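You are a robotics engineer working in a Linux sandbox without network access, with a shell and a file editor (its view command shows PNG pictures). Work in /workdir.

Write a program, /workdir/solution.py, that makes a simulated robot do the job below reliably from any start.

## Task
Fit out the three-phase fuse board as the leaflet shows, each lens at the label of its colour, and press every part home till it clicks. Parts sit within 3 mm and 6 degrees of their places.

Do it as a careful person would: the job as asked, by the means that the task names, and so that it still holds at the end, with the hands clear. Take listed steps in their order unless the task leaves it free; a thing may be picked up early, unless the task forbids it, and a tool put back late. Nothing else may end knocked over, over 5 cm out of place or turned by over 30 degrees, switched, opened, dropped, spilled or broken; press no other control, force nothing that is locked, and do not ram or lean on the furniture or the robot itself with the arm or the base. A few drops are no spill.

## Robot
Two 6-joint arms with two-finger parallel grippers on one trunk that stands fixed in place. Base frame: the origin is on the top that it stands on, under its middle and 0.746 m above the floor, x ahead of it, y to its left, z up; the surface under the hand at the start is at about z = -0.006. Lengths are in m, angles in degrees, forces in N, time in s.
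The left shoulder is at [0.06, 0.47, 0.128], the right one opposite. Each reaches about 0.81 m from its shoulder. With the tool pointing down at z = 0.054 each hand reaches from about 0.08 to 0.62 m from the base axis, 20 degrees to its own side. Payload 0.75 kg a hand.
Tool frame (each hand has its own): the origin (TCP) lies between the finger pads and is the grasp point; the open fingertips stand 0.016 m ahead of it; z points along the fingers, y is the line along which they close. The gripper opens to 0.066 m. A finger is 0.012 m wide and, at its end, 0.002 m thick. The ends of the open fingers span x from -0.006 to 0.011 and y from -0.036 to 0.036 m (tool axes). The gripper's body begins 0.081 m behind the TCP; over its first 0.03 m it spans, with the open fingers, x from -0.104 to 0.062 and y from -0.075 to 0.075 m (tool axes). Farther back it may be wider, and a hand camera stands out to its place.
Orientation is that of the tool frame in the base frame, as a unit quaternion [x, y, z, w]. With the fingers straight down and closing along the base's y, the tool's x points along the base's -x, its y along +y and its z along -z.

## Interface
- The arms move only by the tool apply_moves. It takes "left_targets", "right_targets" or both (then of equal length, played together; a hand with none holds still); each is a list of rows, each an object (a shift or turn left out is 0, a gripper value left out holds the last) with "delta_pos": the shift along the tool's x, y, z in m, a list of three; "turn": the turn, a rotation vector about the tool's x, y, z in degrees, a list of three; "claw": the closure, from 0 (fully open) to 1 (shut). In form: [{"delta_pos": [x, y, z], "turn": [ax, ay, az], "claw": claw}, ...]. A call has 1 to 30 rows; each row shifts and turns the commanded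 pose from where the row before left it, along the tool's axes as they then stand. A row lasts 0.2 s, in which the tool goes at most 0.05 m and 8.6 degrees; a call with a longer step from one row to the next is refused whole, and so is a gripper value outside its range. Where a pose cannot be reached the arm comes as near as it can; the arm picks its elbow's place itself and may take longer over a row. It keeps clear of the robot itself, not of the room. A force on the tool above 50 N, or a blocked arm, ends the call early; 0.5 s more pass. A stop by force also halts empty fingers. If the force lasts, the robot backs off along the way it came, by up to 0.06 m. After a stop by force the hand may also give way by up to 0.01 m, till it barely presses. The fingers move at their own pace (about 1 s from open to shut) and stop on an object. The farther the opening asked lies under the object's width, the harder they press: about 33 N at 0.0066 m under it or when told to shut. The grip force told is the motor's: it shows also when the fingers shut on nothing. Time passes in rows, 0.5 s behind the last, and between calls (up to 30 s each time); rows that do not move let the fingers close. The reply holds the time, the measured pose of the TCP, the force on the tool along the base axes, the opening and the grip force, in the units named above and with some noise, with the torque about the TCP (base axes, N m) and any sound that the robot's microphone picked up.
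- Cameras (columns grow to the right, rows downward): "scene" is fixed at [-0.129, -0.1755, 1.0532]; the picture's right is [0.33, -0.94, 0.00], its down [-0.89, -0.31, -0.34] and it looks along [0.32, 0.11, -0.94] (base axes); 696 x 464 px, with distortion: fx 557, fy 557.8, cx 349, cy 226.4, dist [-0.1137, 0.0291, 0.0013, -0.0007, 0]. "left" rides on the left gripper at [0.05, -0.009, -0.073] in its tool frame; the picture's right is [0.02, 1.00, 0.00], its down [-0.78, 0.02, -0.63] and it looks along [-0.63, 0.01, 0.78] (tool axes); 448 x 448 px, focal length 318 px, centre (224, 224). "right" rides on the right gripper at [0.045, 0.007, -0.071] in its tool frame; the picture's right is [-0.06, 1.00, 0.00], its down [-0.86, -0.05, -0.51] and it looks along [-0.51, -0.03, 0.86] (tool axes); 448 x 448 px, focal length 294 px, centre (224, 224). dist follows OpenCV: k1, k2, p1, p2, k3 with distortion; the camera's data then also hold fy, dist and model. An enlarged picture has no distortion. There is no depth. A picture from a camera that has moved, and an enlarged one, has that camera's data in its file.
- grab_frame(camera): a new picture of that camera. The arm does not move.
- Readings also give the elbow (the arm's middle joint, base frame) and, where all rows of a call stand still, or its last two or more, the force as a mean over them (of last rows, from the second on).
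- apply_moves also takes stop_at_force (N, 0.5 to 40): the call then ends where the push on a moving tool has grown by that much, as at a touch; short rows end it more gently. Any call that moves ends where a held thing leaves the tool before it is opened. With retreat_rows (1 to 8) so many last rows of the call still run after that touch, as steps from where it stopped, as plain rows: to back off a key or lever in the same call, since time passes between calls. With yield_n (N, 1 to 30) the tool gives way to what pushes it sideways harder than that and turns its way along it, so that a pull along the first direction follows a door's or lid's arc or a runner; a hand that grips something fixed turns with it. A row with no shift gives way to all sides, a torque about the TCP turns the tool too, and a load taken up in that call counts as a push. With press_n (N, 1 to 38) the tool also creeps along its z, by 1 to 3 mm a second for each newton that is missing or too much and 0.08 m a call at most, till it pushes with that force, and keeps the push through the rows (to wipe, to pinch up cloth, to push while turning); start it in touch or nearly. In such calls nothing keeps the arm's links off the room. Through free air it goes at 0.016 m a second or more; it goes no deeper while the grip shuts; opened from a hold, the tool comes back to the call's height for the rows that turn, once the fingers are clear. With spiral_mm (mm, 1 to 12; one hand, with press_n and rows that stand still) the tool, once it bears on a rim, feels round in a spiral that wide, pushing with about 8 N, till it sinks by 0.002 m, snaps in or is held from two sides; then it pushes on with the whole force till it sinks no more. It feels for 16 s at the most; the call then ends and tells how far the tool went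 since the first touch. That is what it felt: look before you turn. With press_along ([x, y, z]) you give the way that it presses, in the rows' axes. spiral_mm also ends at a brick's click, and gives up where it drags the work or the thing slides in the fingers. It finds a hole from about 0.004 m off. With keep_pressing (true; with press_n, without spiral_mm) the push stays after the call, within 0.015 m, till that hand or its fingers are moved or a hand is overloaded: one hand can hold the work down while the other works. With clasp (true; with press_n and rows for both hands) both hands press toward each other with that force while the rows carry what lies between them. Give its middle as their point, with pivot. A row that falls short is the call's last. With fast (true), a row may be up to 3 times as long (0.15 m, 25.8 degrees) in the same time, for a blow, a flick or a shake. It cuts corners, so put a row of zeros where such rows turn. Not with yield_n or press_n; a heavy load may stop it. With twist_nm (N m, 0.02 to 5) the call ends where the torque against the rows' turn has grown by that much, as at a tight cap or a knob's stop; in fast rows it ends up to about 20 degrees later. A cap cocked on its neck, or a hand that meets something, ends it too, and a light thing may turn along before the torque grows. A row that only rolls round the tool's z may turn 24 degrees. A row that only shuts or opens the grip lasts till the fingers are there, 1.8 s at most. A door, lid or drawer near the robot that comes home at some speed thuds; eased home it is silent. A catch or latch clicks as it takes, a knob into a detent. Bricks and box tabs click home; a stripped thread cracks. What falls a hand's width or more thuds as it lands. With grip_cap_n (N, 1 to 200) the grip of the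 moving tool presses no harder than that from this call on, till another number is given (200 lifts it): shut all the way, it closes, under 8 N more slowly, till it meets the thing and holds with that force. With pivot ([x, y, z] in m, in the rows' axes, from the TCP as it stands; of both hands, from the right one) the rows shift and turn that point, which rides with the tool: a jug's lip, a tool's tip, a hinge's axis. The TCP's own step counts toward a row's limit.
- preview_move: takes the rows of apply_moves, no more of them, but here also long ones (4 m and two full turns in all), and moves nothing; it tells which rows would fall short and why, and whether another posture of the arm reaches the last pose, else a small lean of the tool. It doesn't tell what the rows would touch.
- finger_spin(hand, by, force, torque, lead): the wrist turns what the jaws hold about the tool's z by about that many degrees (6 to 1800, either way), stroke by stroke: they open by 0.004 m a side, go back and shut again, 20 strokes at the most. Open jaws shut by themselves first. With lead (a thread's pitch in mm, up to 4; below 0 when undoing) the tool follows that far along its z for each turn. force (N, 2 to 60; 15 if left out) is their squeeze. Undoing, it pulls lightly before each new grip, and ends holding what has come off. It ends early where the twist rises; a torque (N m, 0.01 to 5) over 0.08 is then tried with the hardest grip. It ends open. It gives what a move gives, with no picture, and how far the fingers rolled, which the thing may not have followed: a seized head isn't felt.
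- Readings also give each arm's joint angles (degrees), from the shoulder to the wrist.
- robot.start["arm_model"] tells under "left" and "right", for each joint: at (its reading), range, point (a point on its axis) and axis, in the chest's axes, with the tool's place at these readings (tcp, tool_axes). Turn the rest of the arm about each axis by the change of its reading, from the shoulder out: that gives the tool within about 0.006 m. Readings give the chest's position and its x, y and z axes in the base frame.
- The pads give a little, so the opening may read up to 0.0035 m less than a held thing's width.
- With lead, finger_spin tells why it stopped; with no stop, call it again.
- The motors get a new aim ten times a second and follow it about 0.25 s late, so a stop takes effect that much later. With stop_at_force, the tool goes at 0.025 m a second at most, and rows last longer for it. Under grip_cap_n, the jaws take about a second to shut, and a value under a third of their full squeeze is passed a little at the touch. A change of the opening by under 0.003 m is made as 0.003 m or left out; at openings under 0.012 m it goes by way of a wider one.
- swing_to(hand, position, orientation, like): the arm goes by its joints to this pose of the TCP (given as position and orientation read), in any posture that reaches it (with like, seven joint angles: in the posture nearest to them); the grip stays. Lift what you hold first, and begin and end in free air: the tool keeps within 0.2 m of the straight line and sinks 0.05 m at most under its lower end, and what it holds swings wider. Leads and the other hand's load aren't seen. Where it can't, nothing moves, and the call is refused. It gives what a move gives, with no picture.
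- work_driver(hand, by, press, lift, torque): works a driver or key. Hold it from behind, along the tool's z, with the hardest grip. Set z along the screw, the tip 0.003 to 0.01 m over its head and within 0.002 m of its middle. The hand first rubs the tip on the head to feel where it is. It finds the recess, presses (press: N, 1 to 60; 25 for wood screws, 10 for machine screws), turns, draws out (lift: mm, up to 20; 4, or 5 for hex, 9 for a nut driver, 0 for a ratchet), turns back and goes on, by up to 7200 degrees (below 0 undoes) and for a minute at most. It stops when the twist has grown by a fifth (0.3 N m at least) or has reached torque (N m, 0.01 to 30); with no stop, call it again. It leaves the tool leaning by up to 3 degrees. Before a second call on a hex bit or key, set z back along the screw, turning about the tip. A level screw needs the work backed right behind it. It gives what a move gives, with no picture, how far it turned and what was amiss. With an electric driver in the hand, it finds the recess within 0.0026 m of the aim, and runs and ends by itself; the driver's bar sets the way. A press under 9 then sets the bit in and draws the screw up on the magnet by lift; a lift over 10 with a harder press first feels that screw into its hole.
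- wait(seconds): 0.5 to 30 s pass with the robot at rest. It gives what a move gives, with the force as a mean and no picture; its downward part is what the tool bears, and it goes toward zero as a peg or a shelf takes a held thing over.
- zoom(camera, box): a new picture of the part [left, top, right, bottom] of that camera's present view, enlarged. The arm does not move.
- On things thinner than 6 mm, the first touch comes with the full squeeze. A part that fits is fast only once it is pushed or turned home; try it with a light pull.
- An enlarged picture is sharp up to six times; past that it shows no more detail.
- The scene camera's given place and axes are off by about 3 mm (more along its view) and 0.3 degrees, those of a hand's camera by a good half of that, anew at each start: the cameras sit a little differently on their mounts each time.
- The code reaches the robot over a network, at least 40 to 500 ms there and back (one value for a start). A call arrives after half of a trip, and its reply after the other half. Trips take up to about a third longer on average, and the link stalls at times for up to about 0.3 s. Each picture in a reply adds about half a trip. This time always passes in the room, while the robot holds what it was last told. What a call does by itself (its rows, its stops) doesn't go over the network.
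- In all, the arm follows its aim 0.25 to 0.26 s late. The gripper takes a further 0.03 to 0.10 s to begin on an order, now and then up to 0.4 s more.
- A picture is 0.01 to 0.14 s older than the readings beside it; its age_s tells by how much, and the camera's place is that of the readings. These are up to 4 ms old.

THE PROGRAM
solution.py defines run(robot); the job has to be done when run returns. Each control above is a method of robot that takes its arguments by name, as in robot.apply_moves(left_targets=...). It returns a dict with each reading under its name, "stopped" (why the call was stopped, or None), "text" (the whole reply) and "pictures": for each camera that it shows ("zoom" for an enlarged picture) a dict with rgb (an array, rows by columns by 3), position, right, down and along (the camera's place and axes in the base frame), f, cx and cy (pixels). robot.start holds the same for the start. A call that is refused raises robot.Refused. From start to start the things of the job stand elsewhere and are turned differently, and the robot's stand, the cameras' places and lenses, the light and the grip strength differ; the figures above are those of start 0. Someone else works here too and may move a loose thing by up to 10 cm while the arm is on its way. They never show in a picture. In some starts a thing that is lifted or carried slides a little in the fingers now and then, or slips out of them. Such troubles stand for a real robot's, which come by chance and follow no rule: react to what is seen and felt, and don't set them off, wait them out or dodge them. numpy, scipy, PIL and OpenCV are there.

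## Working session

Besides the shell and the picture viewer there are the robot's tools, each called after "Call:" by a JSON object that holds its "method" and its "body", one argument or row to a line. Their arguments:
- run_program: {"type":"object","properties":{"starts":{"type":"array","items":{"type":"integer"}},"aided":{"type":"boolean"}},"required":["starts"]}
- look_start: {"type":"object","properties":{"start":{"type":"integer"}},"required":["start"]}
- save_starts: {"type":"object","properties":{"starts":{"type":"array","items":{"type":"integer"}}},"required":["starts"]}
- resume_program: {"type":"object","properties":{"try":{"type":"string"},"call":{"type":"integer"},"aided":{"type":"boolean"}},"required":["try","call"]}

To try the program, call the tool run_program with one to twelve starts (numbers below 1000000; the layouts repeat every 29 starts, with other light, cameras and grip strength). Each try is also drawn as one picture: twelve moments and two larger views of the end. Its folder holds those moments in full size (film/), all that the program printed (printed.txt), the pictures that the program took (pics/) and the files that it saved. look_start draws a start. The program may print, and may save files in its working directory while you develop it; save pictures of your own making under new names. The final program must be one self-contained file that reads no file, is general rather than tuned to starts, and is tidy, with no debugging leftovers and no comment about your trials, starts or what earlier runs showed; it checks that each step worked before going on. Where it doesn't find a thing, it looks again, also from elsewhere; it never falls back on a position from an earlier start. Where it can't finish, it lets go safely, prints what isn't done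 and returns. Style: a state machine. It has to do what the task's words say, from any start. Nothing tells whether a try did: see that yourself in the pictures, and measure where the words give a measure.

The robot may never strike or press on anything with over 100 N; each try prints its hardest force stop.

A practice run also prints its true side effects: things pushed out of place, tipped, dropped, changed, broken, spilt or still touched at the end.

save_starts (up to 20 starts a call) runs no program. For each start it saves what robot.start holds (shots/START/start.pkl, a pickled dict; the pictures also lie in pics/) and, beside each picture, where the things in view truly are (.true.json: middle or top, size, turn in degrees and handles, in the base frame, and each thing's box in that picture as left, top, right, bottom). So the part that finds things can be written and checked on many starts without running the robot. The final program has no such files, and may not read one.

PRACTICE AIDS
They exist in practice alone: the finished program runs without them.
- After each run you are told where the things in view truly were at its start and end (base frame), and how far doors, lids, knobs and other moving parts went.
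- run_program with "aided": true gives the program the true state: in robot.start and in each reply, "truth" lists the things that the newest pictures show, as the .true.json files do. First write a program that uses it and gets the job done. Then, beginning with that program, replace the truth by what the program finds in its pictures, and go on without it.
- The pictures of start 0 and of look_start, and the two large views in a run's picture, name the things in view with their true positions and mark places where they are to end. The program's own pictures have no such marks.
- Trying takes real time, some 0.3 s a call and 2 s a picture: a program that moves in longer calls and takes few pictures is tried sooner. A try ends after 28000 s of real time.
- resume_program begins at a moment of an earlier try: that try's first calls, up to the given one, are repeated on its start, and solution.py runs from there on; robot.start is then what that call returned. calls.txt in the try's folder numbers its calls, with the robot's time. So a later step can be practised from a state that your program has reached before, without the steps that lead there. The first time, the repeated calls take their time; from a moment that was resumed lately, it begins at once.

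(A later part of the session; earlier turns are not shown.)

```bash
cd /workdir && sed -n 1390,1700p solution.py
```

```text
# ---------------------------------------------------------------- the job

ORDER = ("base", "lamp", "carrier", "lens")
LAID_OUT = {"base": 1, "carrier": 1, "lamp": -1, "lens": -1}  # the side of the board on which each kind is racked
NAMES = {"base": "fuse base", "lamp": "lamp body", "carrier": "fuse carrier", "lens": "lens"}
CARRIES = {"base": "carrier", "lamp": "lens"}
NO_LOAD = np.zeros((0, 3))
# Where a part feels for its seat, in mm away from the hand's camera and across.
FEELING = ((-0.3, 0), (-1.7, 0), (1.2, 0), (-0.3, -1.3), (-0.3, 1.3), (-3, 0), (2.6, 0), (-1.5, -1.5), (1, 1.5))


class Mishap(Exception):
    """A step has not gone as it should."""


class Job:
    """The state machine: each state is a method that does one step, checks it and returns the next state.

    part is the part being worked on, column the column that it goes to, arm the arm that has it
    and hold the tool's pose in the part's frame.
    """

    def __init__(self, robot):
        self.robot = robot
        self.arms = [Arm(robot, "left"), Arm(robot, "right")]
        self.bench = self.routes = self.part = self.arm = self.attempt = None
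        self.holding = False
        self.label_votes = np.zeros((3, 3))
        self.mishaps = self.looks = self.picks = 0

    def run(self):
        state = self.locate
        while state:
            try:
                state = state()
            except (Mishap, self.robot.Refused, ValueError, IndexError, cv2.error) as trouble:
                print(f"{state.__name__}: {trouble}")
                self.mishaps += 1
                state = self.recover if self.mishaps < 28 else self.abandon if self.mishaps < 31 else None
        self.report()

    # ------------------------------------------------------------ moving

    def travel(self, arm, goal, opening=None, alone=True):
        """Takes an arm over everything to these joint readings, after parking the other one."""
        for other in self.arms:
            if alone and other is not arm and np.abs(other.q - other.home).max() > 5:
                self.travel(other, other.home, alone=False)
        carrying = self.holding and arm is self.arm
        load = apply(inv(self.hold), self.routes.shape.hull) if carrying else NO_LOAD
        terrain = Terrain(self.bench.table[2, 3], self.bench.things + self.bench.clutter(self.part if self.holding else None))
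        if not arm.glide(clear_path(arm, goal, terrain, load), opening=opening, rest=2):
            raise Mishap(f"the {arm.side} arm was stopped on its way")
        if not arm.aim_known:
            arm.swing(goal)

    def reach(self, arm, T, **options):
        """Travels to a pose of the tool."""
        q, room = arm.joints(T)
        self.attempt = arm, T
        if room < -3:
            raise Mishap(f"a pose is out of the {arm.side} arm's reach")
        self.travel(arm, q, **options)

    def move(self, arm, T, **options):
        """Goes straight to a pose of the tool."""
        self.attempt = arm, T
        if not arm.line(T, **options):
            raise Mishap(f"the {arm.side} arm was stopped")

    def let_go(self, arm, width):
        """Opens the fingers and draws the hand back."""
        arm.send(opening=width + CLEARANCE, rest=2)
        self.holding = False
        self.move(arm, arm.T @ shift(-STANDOFF * Z), rest=1)

    # ------------------------------------------------------------ measuring

    def fit_board(self, view, starts, shift_px, turn_deg, prior):
        """The best fit of the board near any of these poses."""
        board = self.bench.board
        poses = [T for start in starts for T in coarse_poses(board, start, view, view.covered, shift_px, turn_deg, 0.05)]
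        return max((Fit(board, T, [view], prior, (12, 6, 3)) for T in poses), key=lambda fit: fit.support)

    def read_labels(self, view, board):
        """Adds what a picture tells of the labels' colours."""
        for column, y in enumerate(COLUMNS):
            patch = np.array(list(itertools.product(LABEL_ROW + np.arange(-4, 5), y + np.arange(-18, 19), [0])))
            pixels = view.project(apply(board, patch * self.bench.scale * MM))
            if view.free(pixels, view.covered).all():
                self.label_votes[column] += np.percentile(colourfulness(tints(sample(view.rgb, pixels[None])[0])), 70, axis=0)

    def label_colours(self):
        return max(itertools.permutations(range(3)), key=lambda colours: self.label_votes[range(3), colours].sum())

    def refit(self, view, T, reach, turn_deg, prior):
        """The best sighting of the part within reach mm of the pose T."""
        shape = self.routes.shape
        size = view.magnification(apply(T, shape.middle))
        turn_deg = 0 if self.part.kind in ROUND and T[2, 2] ** 2 > 0.95 else turn_deg
        poses = [T] + coarse_poses(shape, T, view, view.covered, reach * size, turn_deg, 0.07)
        return max((Sighting(self.part.kind, shape, each, view, prior) for each in poses), key=lambda each: each.evidence)

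    def check_grip(self):
        if self.arm.opening < 0.008:
            raise Mishap(f"the {NAMES[self.part.kind]} is not in the fingers")

    def measure_hold(self):
        """Finds how the part sits in the fingers; returns the picture, with the part as covered.

        It can have shifted along the pads, turned about the line on which they close and rocked a little on their tips.
        """
        self.check_grip()
        arm, shape, kind = self.arm, self.routes.shape, self.part.kind
        view = arm.look()
        pads, axes = arm.T @ shift(PAD), np.kron(np.eye(2), arm.T[:3, :3])
        slide = shift(-PAD) @ inv(self.hold) @ self.planned_hold @ shift(PAD)

        def sighting(spread, pitch=0, x=0, z=0):
            further = pose(rot((rotvec(slide)[1] + pitch) * Y), slide[:3, 3] * [1, 0, 1] + [x * MM, 0, z * MM])
            T = pads @ further @ shift(-PAD) @ inv(self.planned_hold)
            prior = certainty(np.array([spread, 0.35, spread]) * MM, [3, 1.5 * spread, 2] if kind in ROUND else [5, 2.5 * spread, 1])
            at_pads = axes.T @ lever(pads[:3, 3] - T[:3, 3])
            return Sighting(kind, shape, T, view, at_pads.T @ prior @ at_pads)

        best = sighting(2.5 if self.hold is self.planned_hold else 0.6)
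        for enough, gain, pitches, shifts in ((0.95, 0, (0,), ((0, 0), (1.6, 1.3), (-1.6, -1.3))),
                                              (0.85, 0.55, (-24, -12, 0, 12, 24), ((0, 0), (-5, 0), (5, 0), (0, 5), (0, -4)))):
            if best.score < enough:
                slid = max((sighting(2.5, pitch, x, z) for pitch in pitches for x, z in shifts), key=lambda each: each.score)
                best = slid if slid.score > best.score + max(0.03, gain * (1 - best.score)) else best
        if best.score < 0.55:
            raise Mishap(f"the {NAMES[kind]} cannot be made out in the fingers")
        self.hold, self.part.T = inv(best.T) @ arm.T, best.T
        view.covered |= view.silhouette(shape, best.T, 5)
        return view

    def measure_board(self, view, near):
        """Finds the board as this arm sees it from here; near: it was just measured from close by."""
        if near:
            fit = Fit(self.bench.board, self.board, [view], certainty(0.001, 0.3), (6, 3))
        else:
            fit = self.fit_board(view, [self.bench.T], 25, 3, certainty(0.004, 0.8))
        if fit.support < 0.5 or fit.seen < 150:
            raise Mishap("the board cannot be made out")
        self.board = fit.T

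    def seated(self, view, kind, column):
        """From 0 to 1: how well a picture of the measured board shows the right part in that seat."""
        seat = self.board @ self.bench.seat(kind, column)
        sighting = Sighting(kind, Shape(*showing(kind), self.bench.scale), seat, view, certainty(0.001, 1))
        in_place = norm((inv(seat) @ sighting.T)[:2, 3]) < 0.004
        return sighting.score * (in_place and sighting.colour in (None, self.label_colours()[column]))

    def seat(self, height=0.0):
        """The part's pose at that height over its seat."""
        return self.board @ self.place @ shift(height * Z)

    def height(self):
        """How high the held part stands over its seat."""
        return (inv(self.seat()) @ self.arm.T @ inv(self.hold))[2, 3]

    # ------------------------------------------------------------ states: finding things

    def locate(self):
        """Finds the board from above."""
        for arm in self.arms:
            arm.swing(arm.home)
            if not arm.find_fingertips():
                arm.swing(arm.home + [-30 * np.sign(arm.kin.shoulder[1]), 0, 0, 0, 0, 40])
                arm.find_fingertips()
        middle, scale = shift([0.34, 0, 0.049]), 0.96
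        self.bench = Bench(self.arms, Calibration(self.arms, shift(-0.04 * X) @ middle, scale))
        for y, arm in itertools.product((0, -0.12, 0.12), self.arms):
            self.travel(arm, viewpoint(arm, middle[:3, 3] + y * Y, 0.36, self.bench.fixed)[0])
            view = arm.look()
            starts = [shift((y + aside) * Y) @ middle for aside in np.arange(-0.2, 0.21, 0.1)]
            fit = self.fit_board(view, starts, 50, 15, certainty(0.02, 4))
            if fit.support > 0.82:
                calibration = Calibration(self.arms, pose(fit.T[:3, :3], [*fit.T[:2, 3], middle[2, 3]]), scale)
                if calibration.learn(view, fit, scale):
                    self.bench = Bench(self.arms, calibration)
                    return self.calibrate
        print("The board was not found.")
        return self.finish

    def calibrate(self):
        """Looks at the board from several sides with each arm, to learn the arms' errors and the labels' colours."""
        bench = self.bench
        for arm in self.arms:
            side, good = np.sign(arm.kin.shoulder[1]), 0
            for distance, x, y in ((0.32, 0.4, 0), (0.2, 0.1, -0.7), (0.2, -0.2, 0), (0.34, 0, -0.2), (0.26, 0.3, -0.3), (0.3, 0, 0)):
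                target = bench.T[:3, 3] + 0.02 * side * Y
                self.travel(arm, viewpoint(arm, target, distance, bench.fixed, np.array([x, y * side, -1]))[0])
                view = arm.look()
                fit = self.fit_board(view, [bench.T], *((40, 5) if good else (64, 12)), certainty(0.02, 4))
                if fit.support > 0.83 and bench.calibration.learn(view, fit, bench.scale):
                    self.read_labels(view, fit.T)
                    bench.rebuild()
                    good += 1
                if good == 3:
                    break
        return self.survey

    def survey(self):
        """Looks at the racks on either side of the board and at the leaflet's ends behind them."""
        for arm in self.arms[::-1]:
            side = int(np.sign(arm.kin.shoulder[1]))
            focus = apply(self.bench.T, np.array([0.13, 0.24 * side, -0.04]))
            self.travel(arm, viewpoint(arm, focus, 0.33, self.bench.fixed)[0])
            view = arm.look()
            self.bench.find_leaflet(view, side)
            self.bench.scan(view, focus)
        while len(self.bench.parts) < 12 and self.looks < 10:
            self.search([kind for kind in ORDER if sum(part.kind == kind for part in self.bench.parts) < 3])
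        self.looks = 0
        return self.choose

    def search(self, kinds=None):
        """Looks where a missing part most likely lies."""
        self.looks += 1
        focus = self.bench.likeliest([LAID_OUT[kind] for kind in kinds or [self.routes.kind]])
        way = rot(137 * self.looks * Z) @ [min(0.03 * self.looks, 0.3), 0, -1]
        views = [viewpoint(arm, focus, 0.33, self.bench.fixed, way) for arm in self.arms]
        index = np.argmin([cost + 25 * norm(focus - arm.kin.shoulder) for arm, (_, cost) in zip(self.arms, views)])
        self.travel(self.arms[index], views[index][0], WIDEST)
        self.bench.scan(self.arms[index].look(), focus)
        return self.choose

    def choose(self):
        """Picks the next part, its column and how to take it."""
        bench = self.bench
        vacant = [(kind, column) for kind in ORDER for column in range(3) if (kind, column) not in bench.fitted]
        if self.looks > 20 or self.picks > 60 or self.mishaps > 20:
            return self.finish
        if self.latched() < len(bench.fitted) or not vacant:
            return self.inspect
        kind = vacant[0][0]
        columns = [column for each, column in vacant if each == kind]
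        if self.routes is None or self.routes.kind != kind:
            self.routes = Routes(kind, bench, self.arms)
        parts = [part for part in bench.parts if part.kind == kind]
        picks = {(part, column): self.routes.best_pick(part, column) for part in parts for column in columns
                 if kind != "lens" or part.colour == self.label_colours()[column]}
        if picks and self.looks > 1 and all(np.isinf(pick[0]) for pick in picks.values()):
            self.part, self.column = max(picks, key=lambda pair: pair[0].score)
            return self.nudge
        picks = {pair: pick for pair, pick in picks.items() if np.isfinite(pick[0])}
        if not picks:
            for part in parts:
                bench.forget(part)
            return self.search
        pairings = [list(zip(order, columns)) for order in itertools.permutations(parts + [None] * 2, len(columns))]
        pairing = min(pairings, key=lambda pairs: sum(picks[pair][0] if pair in picks else 1000 for pair in pairs))
        self.part, self.column = min((pair for pair in pairing if pair in picks),
                                     key=lambda pair: (pair[0] is not self.part, max(picks[pair][0], 25), LAID_OUT[kind] * COLUMNS[pair[1]]))
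        _, self.arm, spin, self.hold, self.width = picks[self.part, self.column]
        self.part.T = self.part.T @ spin
        return self.approach

    # ------------------------------------------------------------ states: taking and carrying

    def nudge(self):
        """Pushes a part that no hold reaches a little way along the table, with shut fingers."""
        cost, arm, start, end = self.routes.best_nudge(self.part, self.column)
        if np.isfinite(cost):
            self.reach(arm, shift(STANDOFF * Z) @ start, opening=0)
            self.move(arm, shift(0.03 * Z) @ start, learn=True)
            for T in (start, end, shift(STANDOFF * Z) @ between(end, start, [0.2])[0]):
                self.move(arm, T, pace=0.007)
        self.bench.forget(self.part)
        return self.search

    def approach(self):
        """Brings the open hand before the part and makes sure that it still lies there.

        sunk is how much lower than reckoned the ground under the part looks from here.
        """
        arm, part = self.arm, self.part
        self.picks += 1
        self.reach(arm, part.T @ self.hold @ shift(-STANDOFF * Z), opening=WIDEST)
        view = arm.look()
        sighting = self.refit(view, part.T, 16, 12, certainty(0.01, 3 if part.kind in ROUND else 8))
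        self.sunk = max(self.bench.fixed.depth(apply(sighting.T, self.routes.shape.hull), -6), 0)
        change = difference(shift(self.sunk * Z) @ sighting.T, part.T)
        if sighting.score < 0.66 or sighting.share < 0.5 or sighting.colour != part.colour:
            self.bench.forget(part)
            return self.search
        part.T = shift(self.sunk * Z) @ sighting.T
        as_planned = norm(change[:3]) < 0.002 and norm(change[3:]) < np.radians(3)
        return self.grasp if as_planned or self.routes.still_good(part, arm, self.hold, self.width) else self.choose

    def close_on(self, arm, T, width):
        """Moves the open fingers round the part and shuts them; returns whether they hold it as planned."""
        self.move(arm, T @ shift(-0.032 * Z), opening=width + CLEARANCE, learn=True)
        self.move(arm, T @ shift(-0.02 * Z), learn=True)
        self.move(arm, T, pace=0.007)
        if norm(difference(T, arm.T)[:3]) > 0.006:
            return False
        arm.send(opening=0, rest=2)
        return -0.004 < arm.opening - width < 0.002

    def grasp(self):
        """Takes the part and lifts it."""
        arm = self.arm
        if not self.close_on(arm, shift(-self.sunk * Z) @ self.part.T @ self.hold, self.width):
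            arm.failures.append(arm.T)
            self.let_go(arm, max(self.width, arm.opening))
            self.bench.forget(self.part)
```

```bash
cd /workdir && sed -n 1700,1940p solution.py
```

```text
            self.bench.forget(self.part)
            return self.search
        self.holding, self.planned_hold, self.looks, self.tries = True, self.hold, 0, 0
        self.move(arm, shift(STANDOFF * Z) @ arm.T, rest=1)
        return self.route

    def route(self):
        """Decides by how the part is held whether it goes to its seat, to the table or to the other hand."""
        self.measure_hold()
        fit, put, give = self.routes.next_steps(self.part, self.column, self.arm, self.hold, self.width)
        self.place, self.placement, self.meeting = self.bench.seat(self.part.kind, self.column) @ fit[1], put[1:], give[1:]
        return (self.align, self.set_down, self.hand_over)[np.argmin([fit[0] + 1000 * (self.tries >= 3), put[0], give[0]])]

    def set_down(self):
        """Puts the part on the table, to take it anew."""
        arm, (release, rest) = self.arm, self.placement
        self.reach(arm, shift(0.03 * Z) @ release @ self.hold)
        self.check_grip()
        self.move(arm, shift(0.012 * Z) @ release @ self.hold, learn=True)
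        self.move(arm, shift(-0.005 * Z) @ release @ self.hold, pace=0.005)
        self.part.T = rest
        self.let_go(arm, self.width)
        return self.choose

    def hand_over(self):
        """Holds the part out and takes it with the other hand."""
        giver, taker, (meeting, hold, width) = self.arm, self.routes.other(self.arm), self.meeting
        self.reach(giver, meeting @ self.hold)
        self.measure_hold()
        self.reach(taker, self.part.T @ hold @ shift(-STANDOFF * Z), opening=WIDEST, alone=False)
        view = taker.look()
        view.covered |= view.silhouette(finger_shape(giver.opening), giver.T)
        sighting = self.refit(view, self.part.T, 20, 6, certainty(0.01, 3))
        if sighting.score < 0.55 or not self.close_on(taker, sighting.T @ hold, width):
            raise Mishap("the other hand could not take the part")
        width, self.arm, self.width = self.width, taker, width
        self.hold = self.planned_hold = hold
        giver.send(opening=width + CLEARANCE, rest=2)
        self.move(giver, giver.T @ shift(-STANDOFF * Z))
        self.travel(giver, giver.home, alone=False)
        return self.route

    # ------------------------------------------------------------ states: fitting

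    def align(self):
        """Brings the part just over its seat, by pictures that show both."""
        arm, hull = self.arm, self.routes.shape.hull
        self.entry = ENTRY[self.part.kind] * self.bench.scale * MM
        self.tries += 1
        self.board = self.bench.T
        self.reach(arm, self.seat(max(self.entry + 0.02, 0.04)) @ self.hold)
        self.measure_board(self.measure_hold(), near=False)
        foot = hull[hull[:, 2] < hull[:, 2].min() + MM]
        for _ in range(4):
            self.move(arm, self.seat(self.entry + 0.011) @ self.hold, learn=True)
            self.move(arm, self.seat(self.entry + 0.008) @ self.hold, learn=True)
            self.move(arm, self.seat(self.entry + 0.006) @ self.hold, learn=True)
            self.measure_board(self.measure_hold(), near=True)
            miss = norm((apply(inv(self.seat()) @ self.part.T, foot) - foot)[:, :2]).max()
            if miss < 2 * MM:
                return self.insert
        raise Mishap(f"the {NAMES[self.part.kind]} does not come over its seat")

    def insert(self):
        """Lowers the part into its seat, feeling for it a little to the sides if need be, and presses it home."""
        arm = self.arm
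        ahead = unit(np.cross(arm.T[:3, 1], Z))
        for along, across in FEELING[:3 + 2 * self.tries]:
            aside = shift((along * ahead + across * np.cross(Z, ahead)) * MM)
            for height in (0.004, 0.002):
                self.move(arm, aside @ self.seat(self.entry + height) @ self.hold, learn=True)
            if self.push(aside, self.entry - 0.003, 33):
                self.let_go(arm, self.width)
                self.tries = 0
                return self.verify
            self.move(arm, self.seat(self.entry + 0.009) @ self.hold, learn=True)
            self.move(arm, self.seat(self.entry + 0.006) @ self.hold, learn=True)
            self.measure_board(self.measure_hold(), near=True)
        raise Mishap(f"the {NAMES[self.part.kind]} does not enter its seat")

    def latched(self):
        return sum(arm.latched for arm in self.arms)

    def push(self, aside, rim, hardest):
        """Goes down in small steps, pressing harder where the part resists, until it clicks or the force is the hardest.

        Returns False, without having pressed hard, if the part stops above the height rim.
        """
        arm, latched, force, stuck = self.arm, self.latched(), 0, False
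        for _ in range(25):
            before = self.height()
            if before < rim - 0.002:
                aside = shift((arm.T @ inv(self.hold) - self.seat(before))[:3, 3] * [0.7, 0.7, 0])
            step = 0.0015 if stuck else 0.003 if before > rim else np.clip(before + 0.001, 0.003, 0.007)
            strain = arm.strain(-force * Z, self.seat()[:3, 3])
            if not arm.line(aside @ self.seat(before - step) @ self.hold, strain=strain):
                return self.height() < rim
            stuck = before - self.height() < 0.0012
            if self.latched() > latched or norm(arm.force) > 43 or force >= hardest:
                break
            if self.height() > rim:
                if stuck and force >= 8:
                    return False
                force += 4 * stuck
            elif stuck or self.height() < 0.002:
                force = min(force + np.clip(0.5 * (45 - norm(arm.force)), 2, 11), hardest)
        overrun = max(before - step - self.height(), 0)
        ease = arm.joints(shift(-overrun * Z) @ arm.T)[0] - arm.q - strain * max(1 - 6 / max(force, 1), 0)
        arm.send([arm.aim + ease / 2, arm.aim + ease])
        return True

    def verify(self):
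        """Checks in a picture that the part sits in its seat, and that it has clicked and stayed fast."""
        bench, part = self.bench, self.part
        part.T = self.seat()
        view = self.arm.look()
        fingers, view.covered = view.covered, view.covered | view.silhouette(Shape(*showing(part.kind), bench.scale), part.T, 8)
        self.measure_board(view, near=False)
        view.covered = fingers
        clicked = self.latched() > len(bench.fitted)
        if self.seated(view, part.kind, self.column) > (0.3 if clicked else 0.55):
            if clicked:
                bench.parts.remove(part)
                bench.fitted.append((part.kind, self.column))
                bench.rebuild()
                return self.choose
            if self.tries < 3:
                return self.press
        bench.forget(part)
        return self.search

    def press_on(self, kind, column):
        """Presses on a part in its seat from above, with the fingertips."""
        self.arm, self.hold, opening = best_press(self.bench, self.arms, kind, column)
        arm, self.place, self.board = self.arm, self.bench.seat(kind, column), self.bench.T
        self.reach(arm, self.seat(0.04) @ self.hold, opening=WIDEST)
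        view = arm.look()
        view.covered |= view.silhouette(self.bench.shapes[kind], self.seat(), 15)
        self.measure_board(view, near=False)
        self.move(arm, self.seat(0.025) @ self.hold, opening=opening, learn=True, rest=3)
        self.move(arm, self.seat(0.014) @ self.hold, learn=True)
        self.move(arm, self.seat(0.011) @ self.hold, learn=True)
        self.push(np.eye(4), np.inf, 55)
        self.move(arm, self.seat(0.04) @ self.hold)
        arm.send(opening=WIDEST, rest=2)

    def press(self):
        """Presses home a part that sits in its seat but is not fast."""
        self.tries += 1
        self.press_on(self.part.kind, self.column)
        return self.verify

    def uppermost(self):
        """The fitted parts that carry no other, the latest first."""
        fitted = self.bench.fitted
        return [(kind, column) for kind, column in fitted[::-1] if (CARRIES.get(kind), column) not in fitted]

    def inspect(self):
        """Looks over the whole board, at the end or after a part was heard to pop loose."""
        bench = self.bench
        arm = min(self.arms, key=lambda each: norm(each.T[:3, 3] - bench.T[:3, 3]))
        self.travel(arm, viewpoint(arm, bench.T[:3, 3], 0.3, bench.fixed)[0], WIDEST)
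        view = arm.look()
        self.measure_board(view, near=False)
        popped = self.latched() < len(bench.fitted)
        gone = [seat for seat in self.uppermost() if self.seated(view, *seat) < 0.25]
        bench.fitted = [seat for seat in bench.fitted if seat not in gone]
        bench.rebuild()
        if popped and gone:
            bench.suspect(bench.T[:3, 3], 0.15, 2)
            return self.choose
        return self.secure if popped else self.finish

    def secure(self):
        """Presses on the fitted parts in turn, until the one that came loose has clicked again."""
        self.mishaps += 5
        for kind, column in self.uppermost():
            if self.latched() < len(self.bench.fitted):
                self.press_on(kind, column)
        return self.choose

    # ------------------------------------------------------------ states: trouble and the end

    def recover(self):
        """Gets the hands into free air after a mishap and takes stock."""
        if self.routes is None:
            for arm in self.arms:
                arm.line(shift(0.04 * Z) @ arm.T)
            return self.locate if self.mishaps < 4 else None
        if self.attempt:
            self.attempt[0].failures.append(self.attempt[1])
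        if self.holding and self.arm.opening < 0.008:
            self.holding, self.part.T = False, self.arm.T @ inv(self.hold)
            self.bench.forget(self.part)
        for arm in sorted(self.arms, key=lambda each: each is self.arm):
            if np.abs(arm.q - arm.home).max() < 5:
                continue
            if not (self.holding and arm is self.arm):
                arm.send(opening=arm.opening + CLEARANCE, rest=2)
                arm.line(arm.T @ shift(-0.03 * Z))
            if arm.T[2, 3] < 0.15:
                arm.follow([arm.q - [0, raised, 0, 0, 0, 0] for raised in (1.5, 3, 4.5)])
            arm.swing(arm.q)
        if not self.holding:
            return self.choose
        self.tries += 1
        if self.tries < 5 and self.mishaps <= 20:
            return self.route
        self.placement = self.routes.next_steps(self.part, self.column, self.arm, self.hold, self.width)[1][1:]
        return self.set_down

    def abandon(self):
        """Lowers a part that is still held onto what is under it, and lets it go."""
        if self.holding:
            arm = self.arm
            points = np.vstack([apply(inv(self.hold), self.routes.shape.hull), finger_points(arm.opening), HAND_POINTS])
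            arm.line(shift(self.bench.fixed.depth(apply(arm.T, points)) * Z) @ arm.T)
            self.let_go(arm, self.width)
        return self.finish

    def finish(self):
        """Parks both hands clear of the board."""
        for arm in self.arms:
            self.travel(arm, arm.home, WIDEST, alone=False)

    def report(self):
        fitted = self.bench.fitted if self.bench else []
        missing = [f"{NAMES[kind]} {column + 1}" for kind in ORDER for column in range(3) if (kind, column) not in fitted]
        print("Not fitted (counted from the left): " + ", ".join(missing) if missing else "All twelve parts have clicked home.")


def run(robot):
    Job(robot).run()
```

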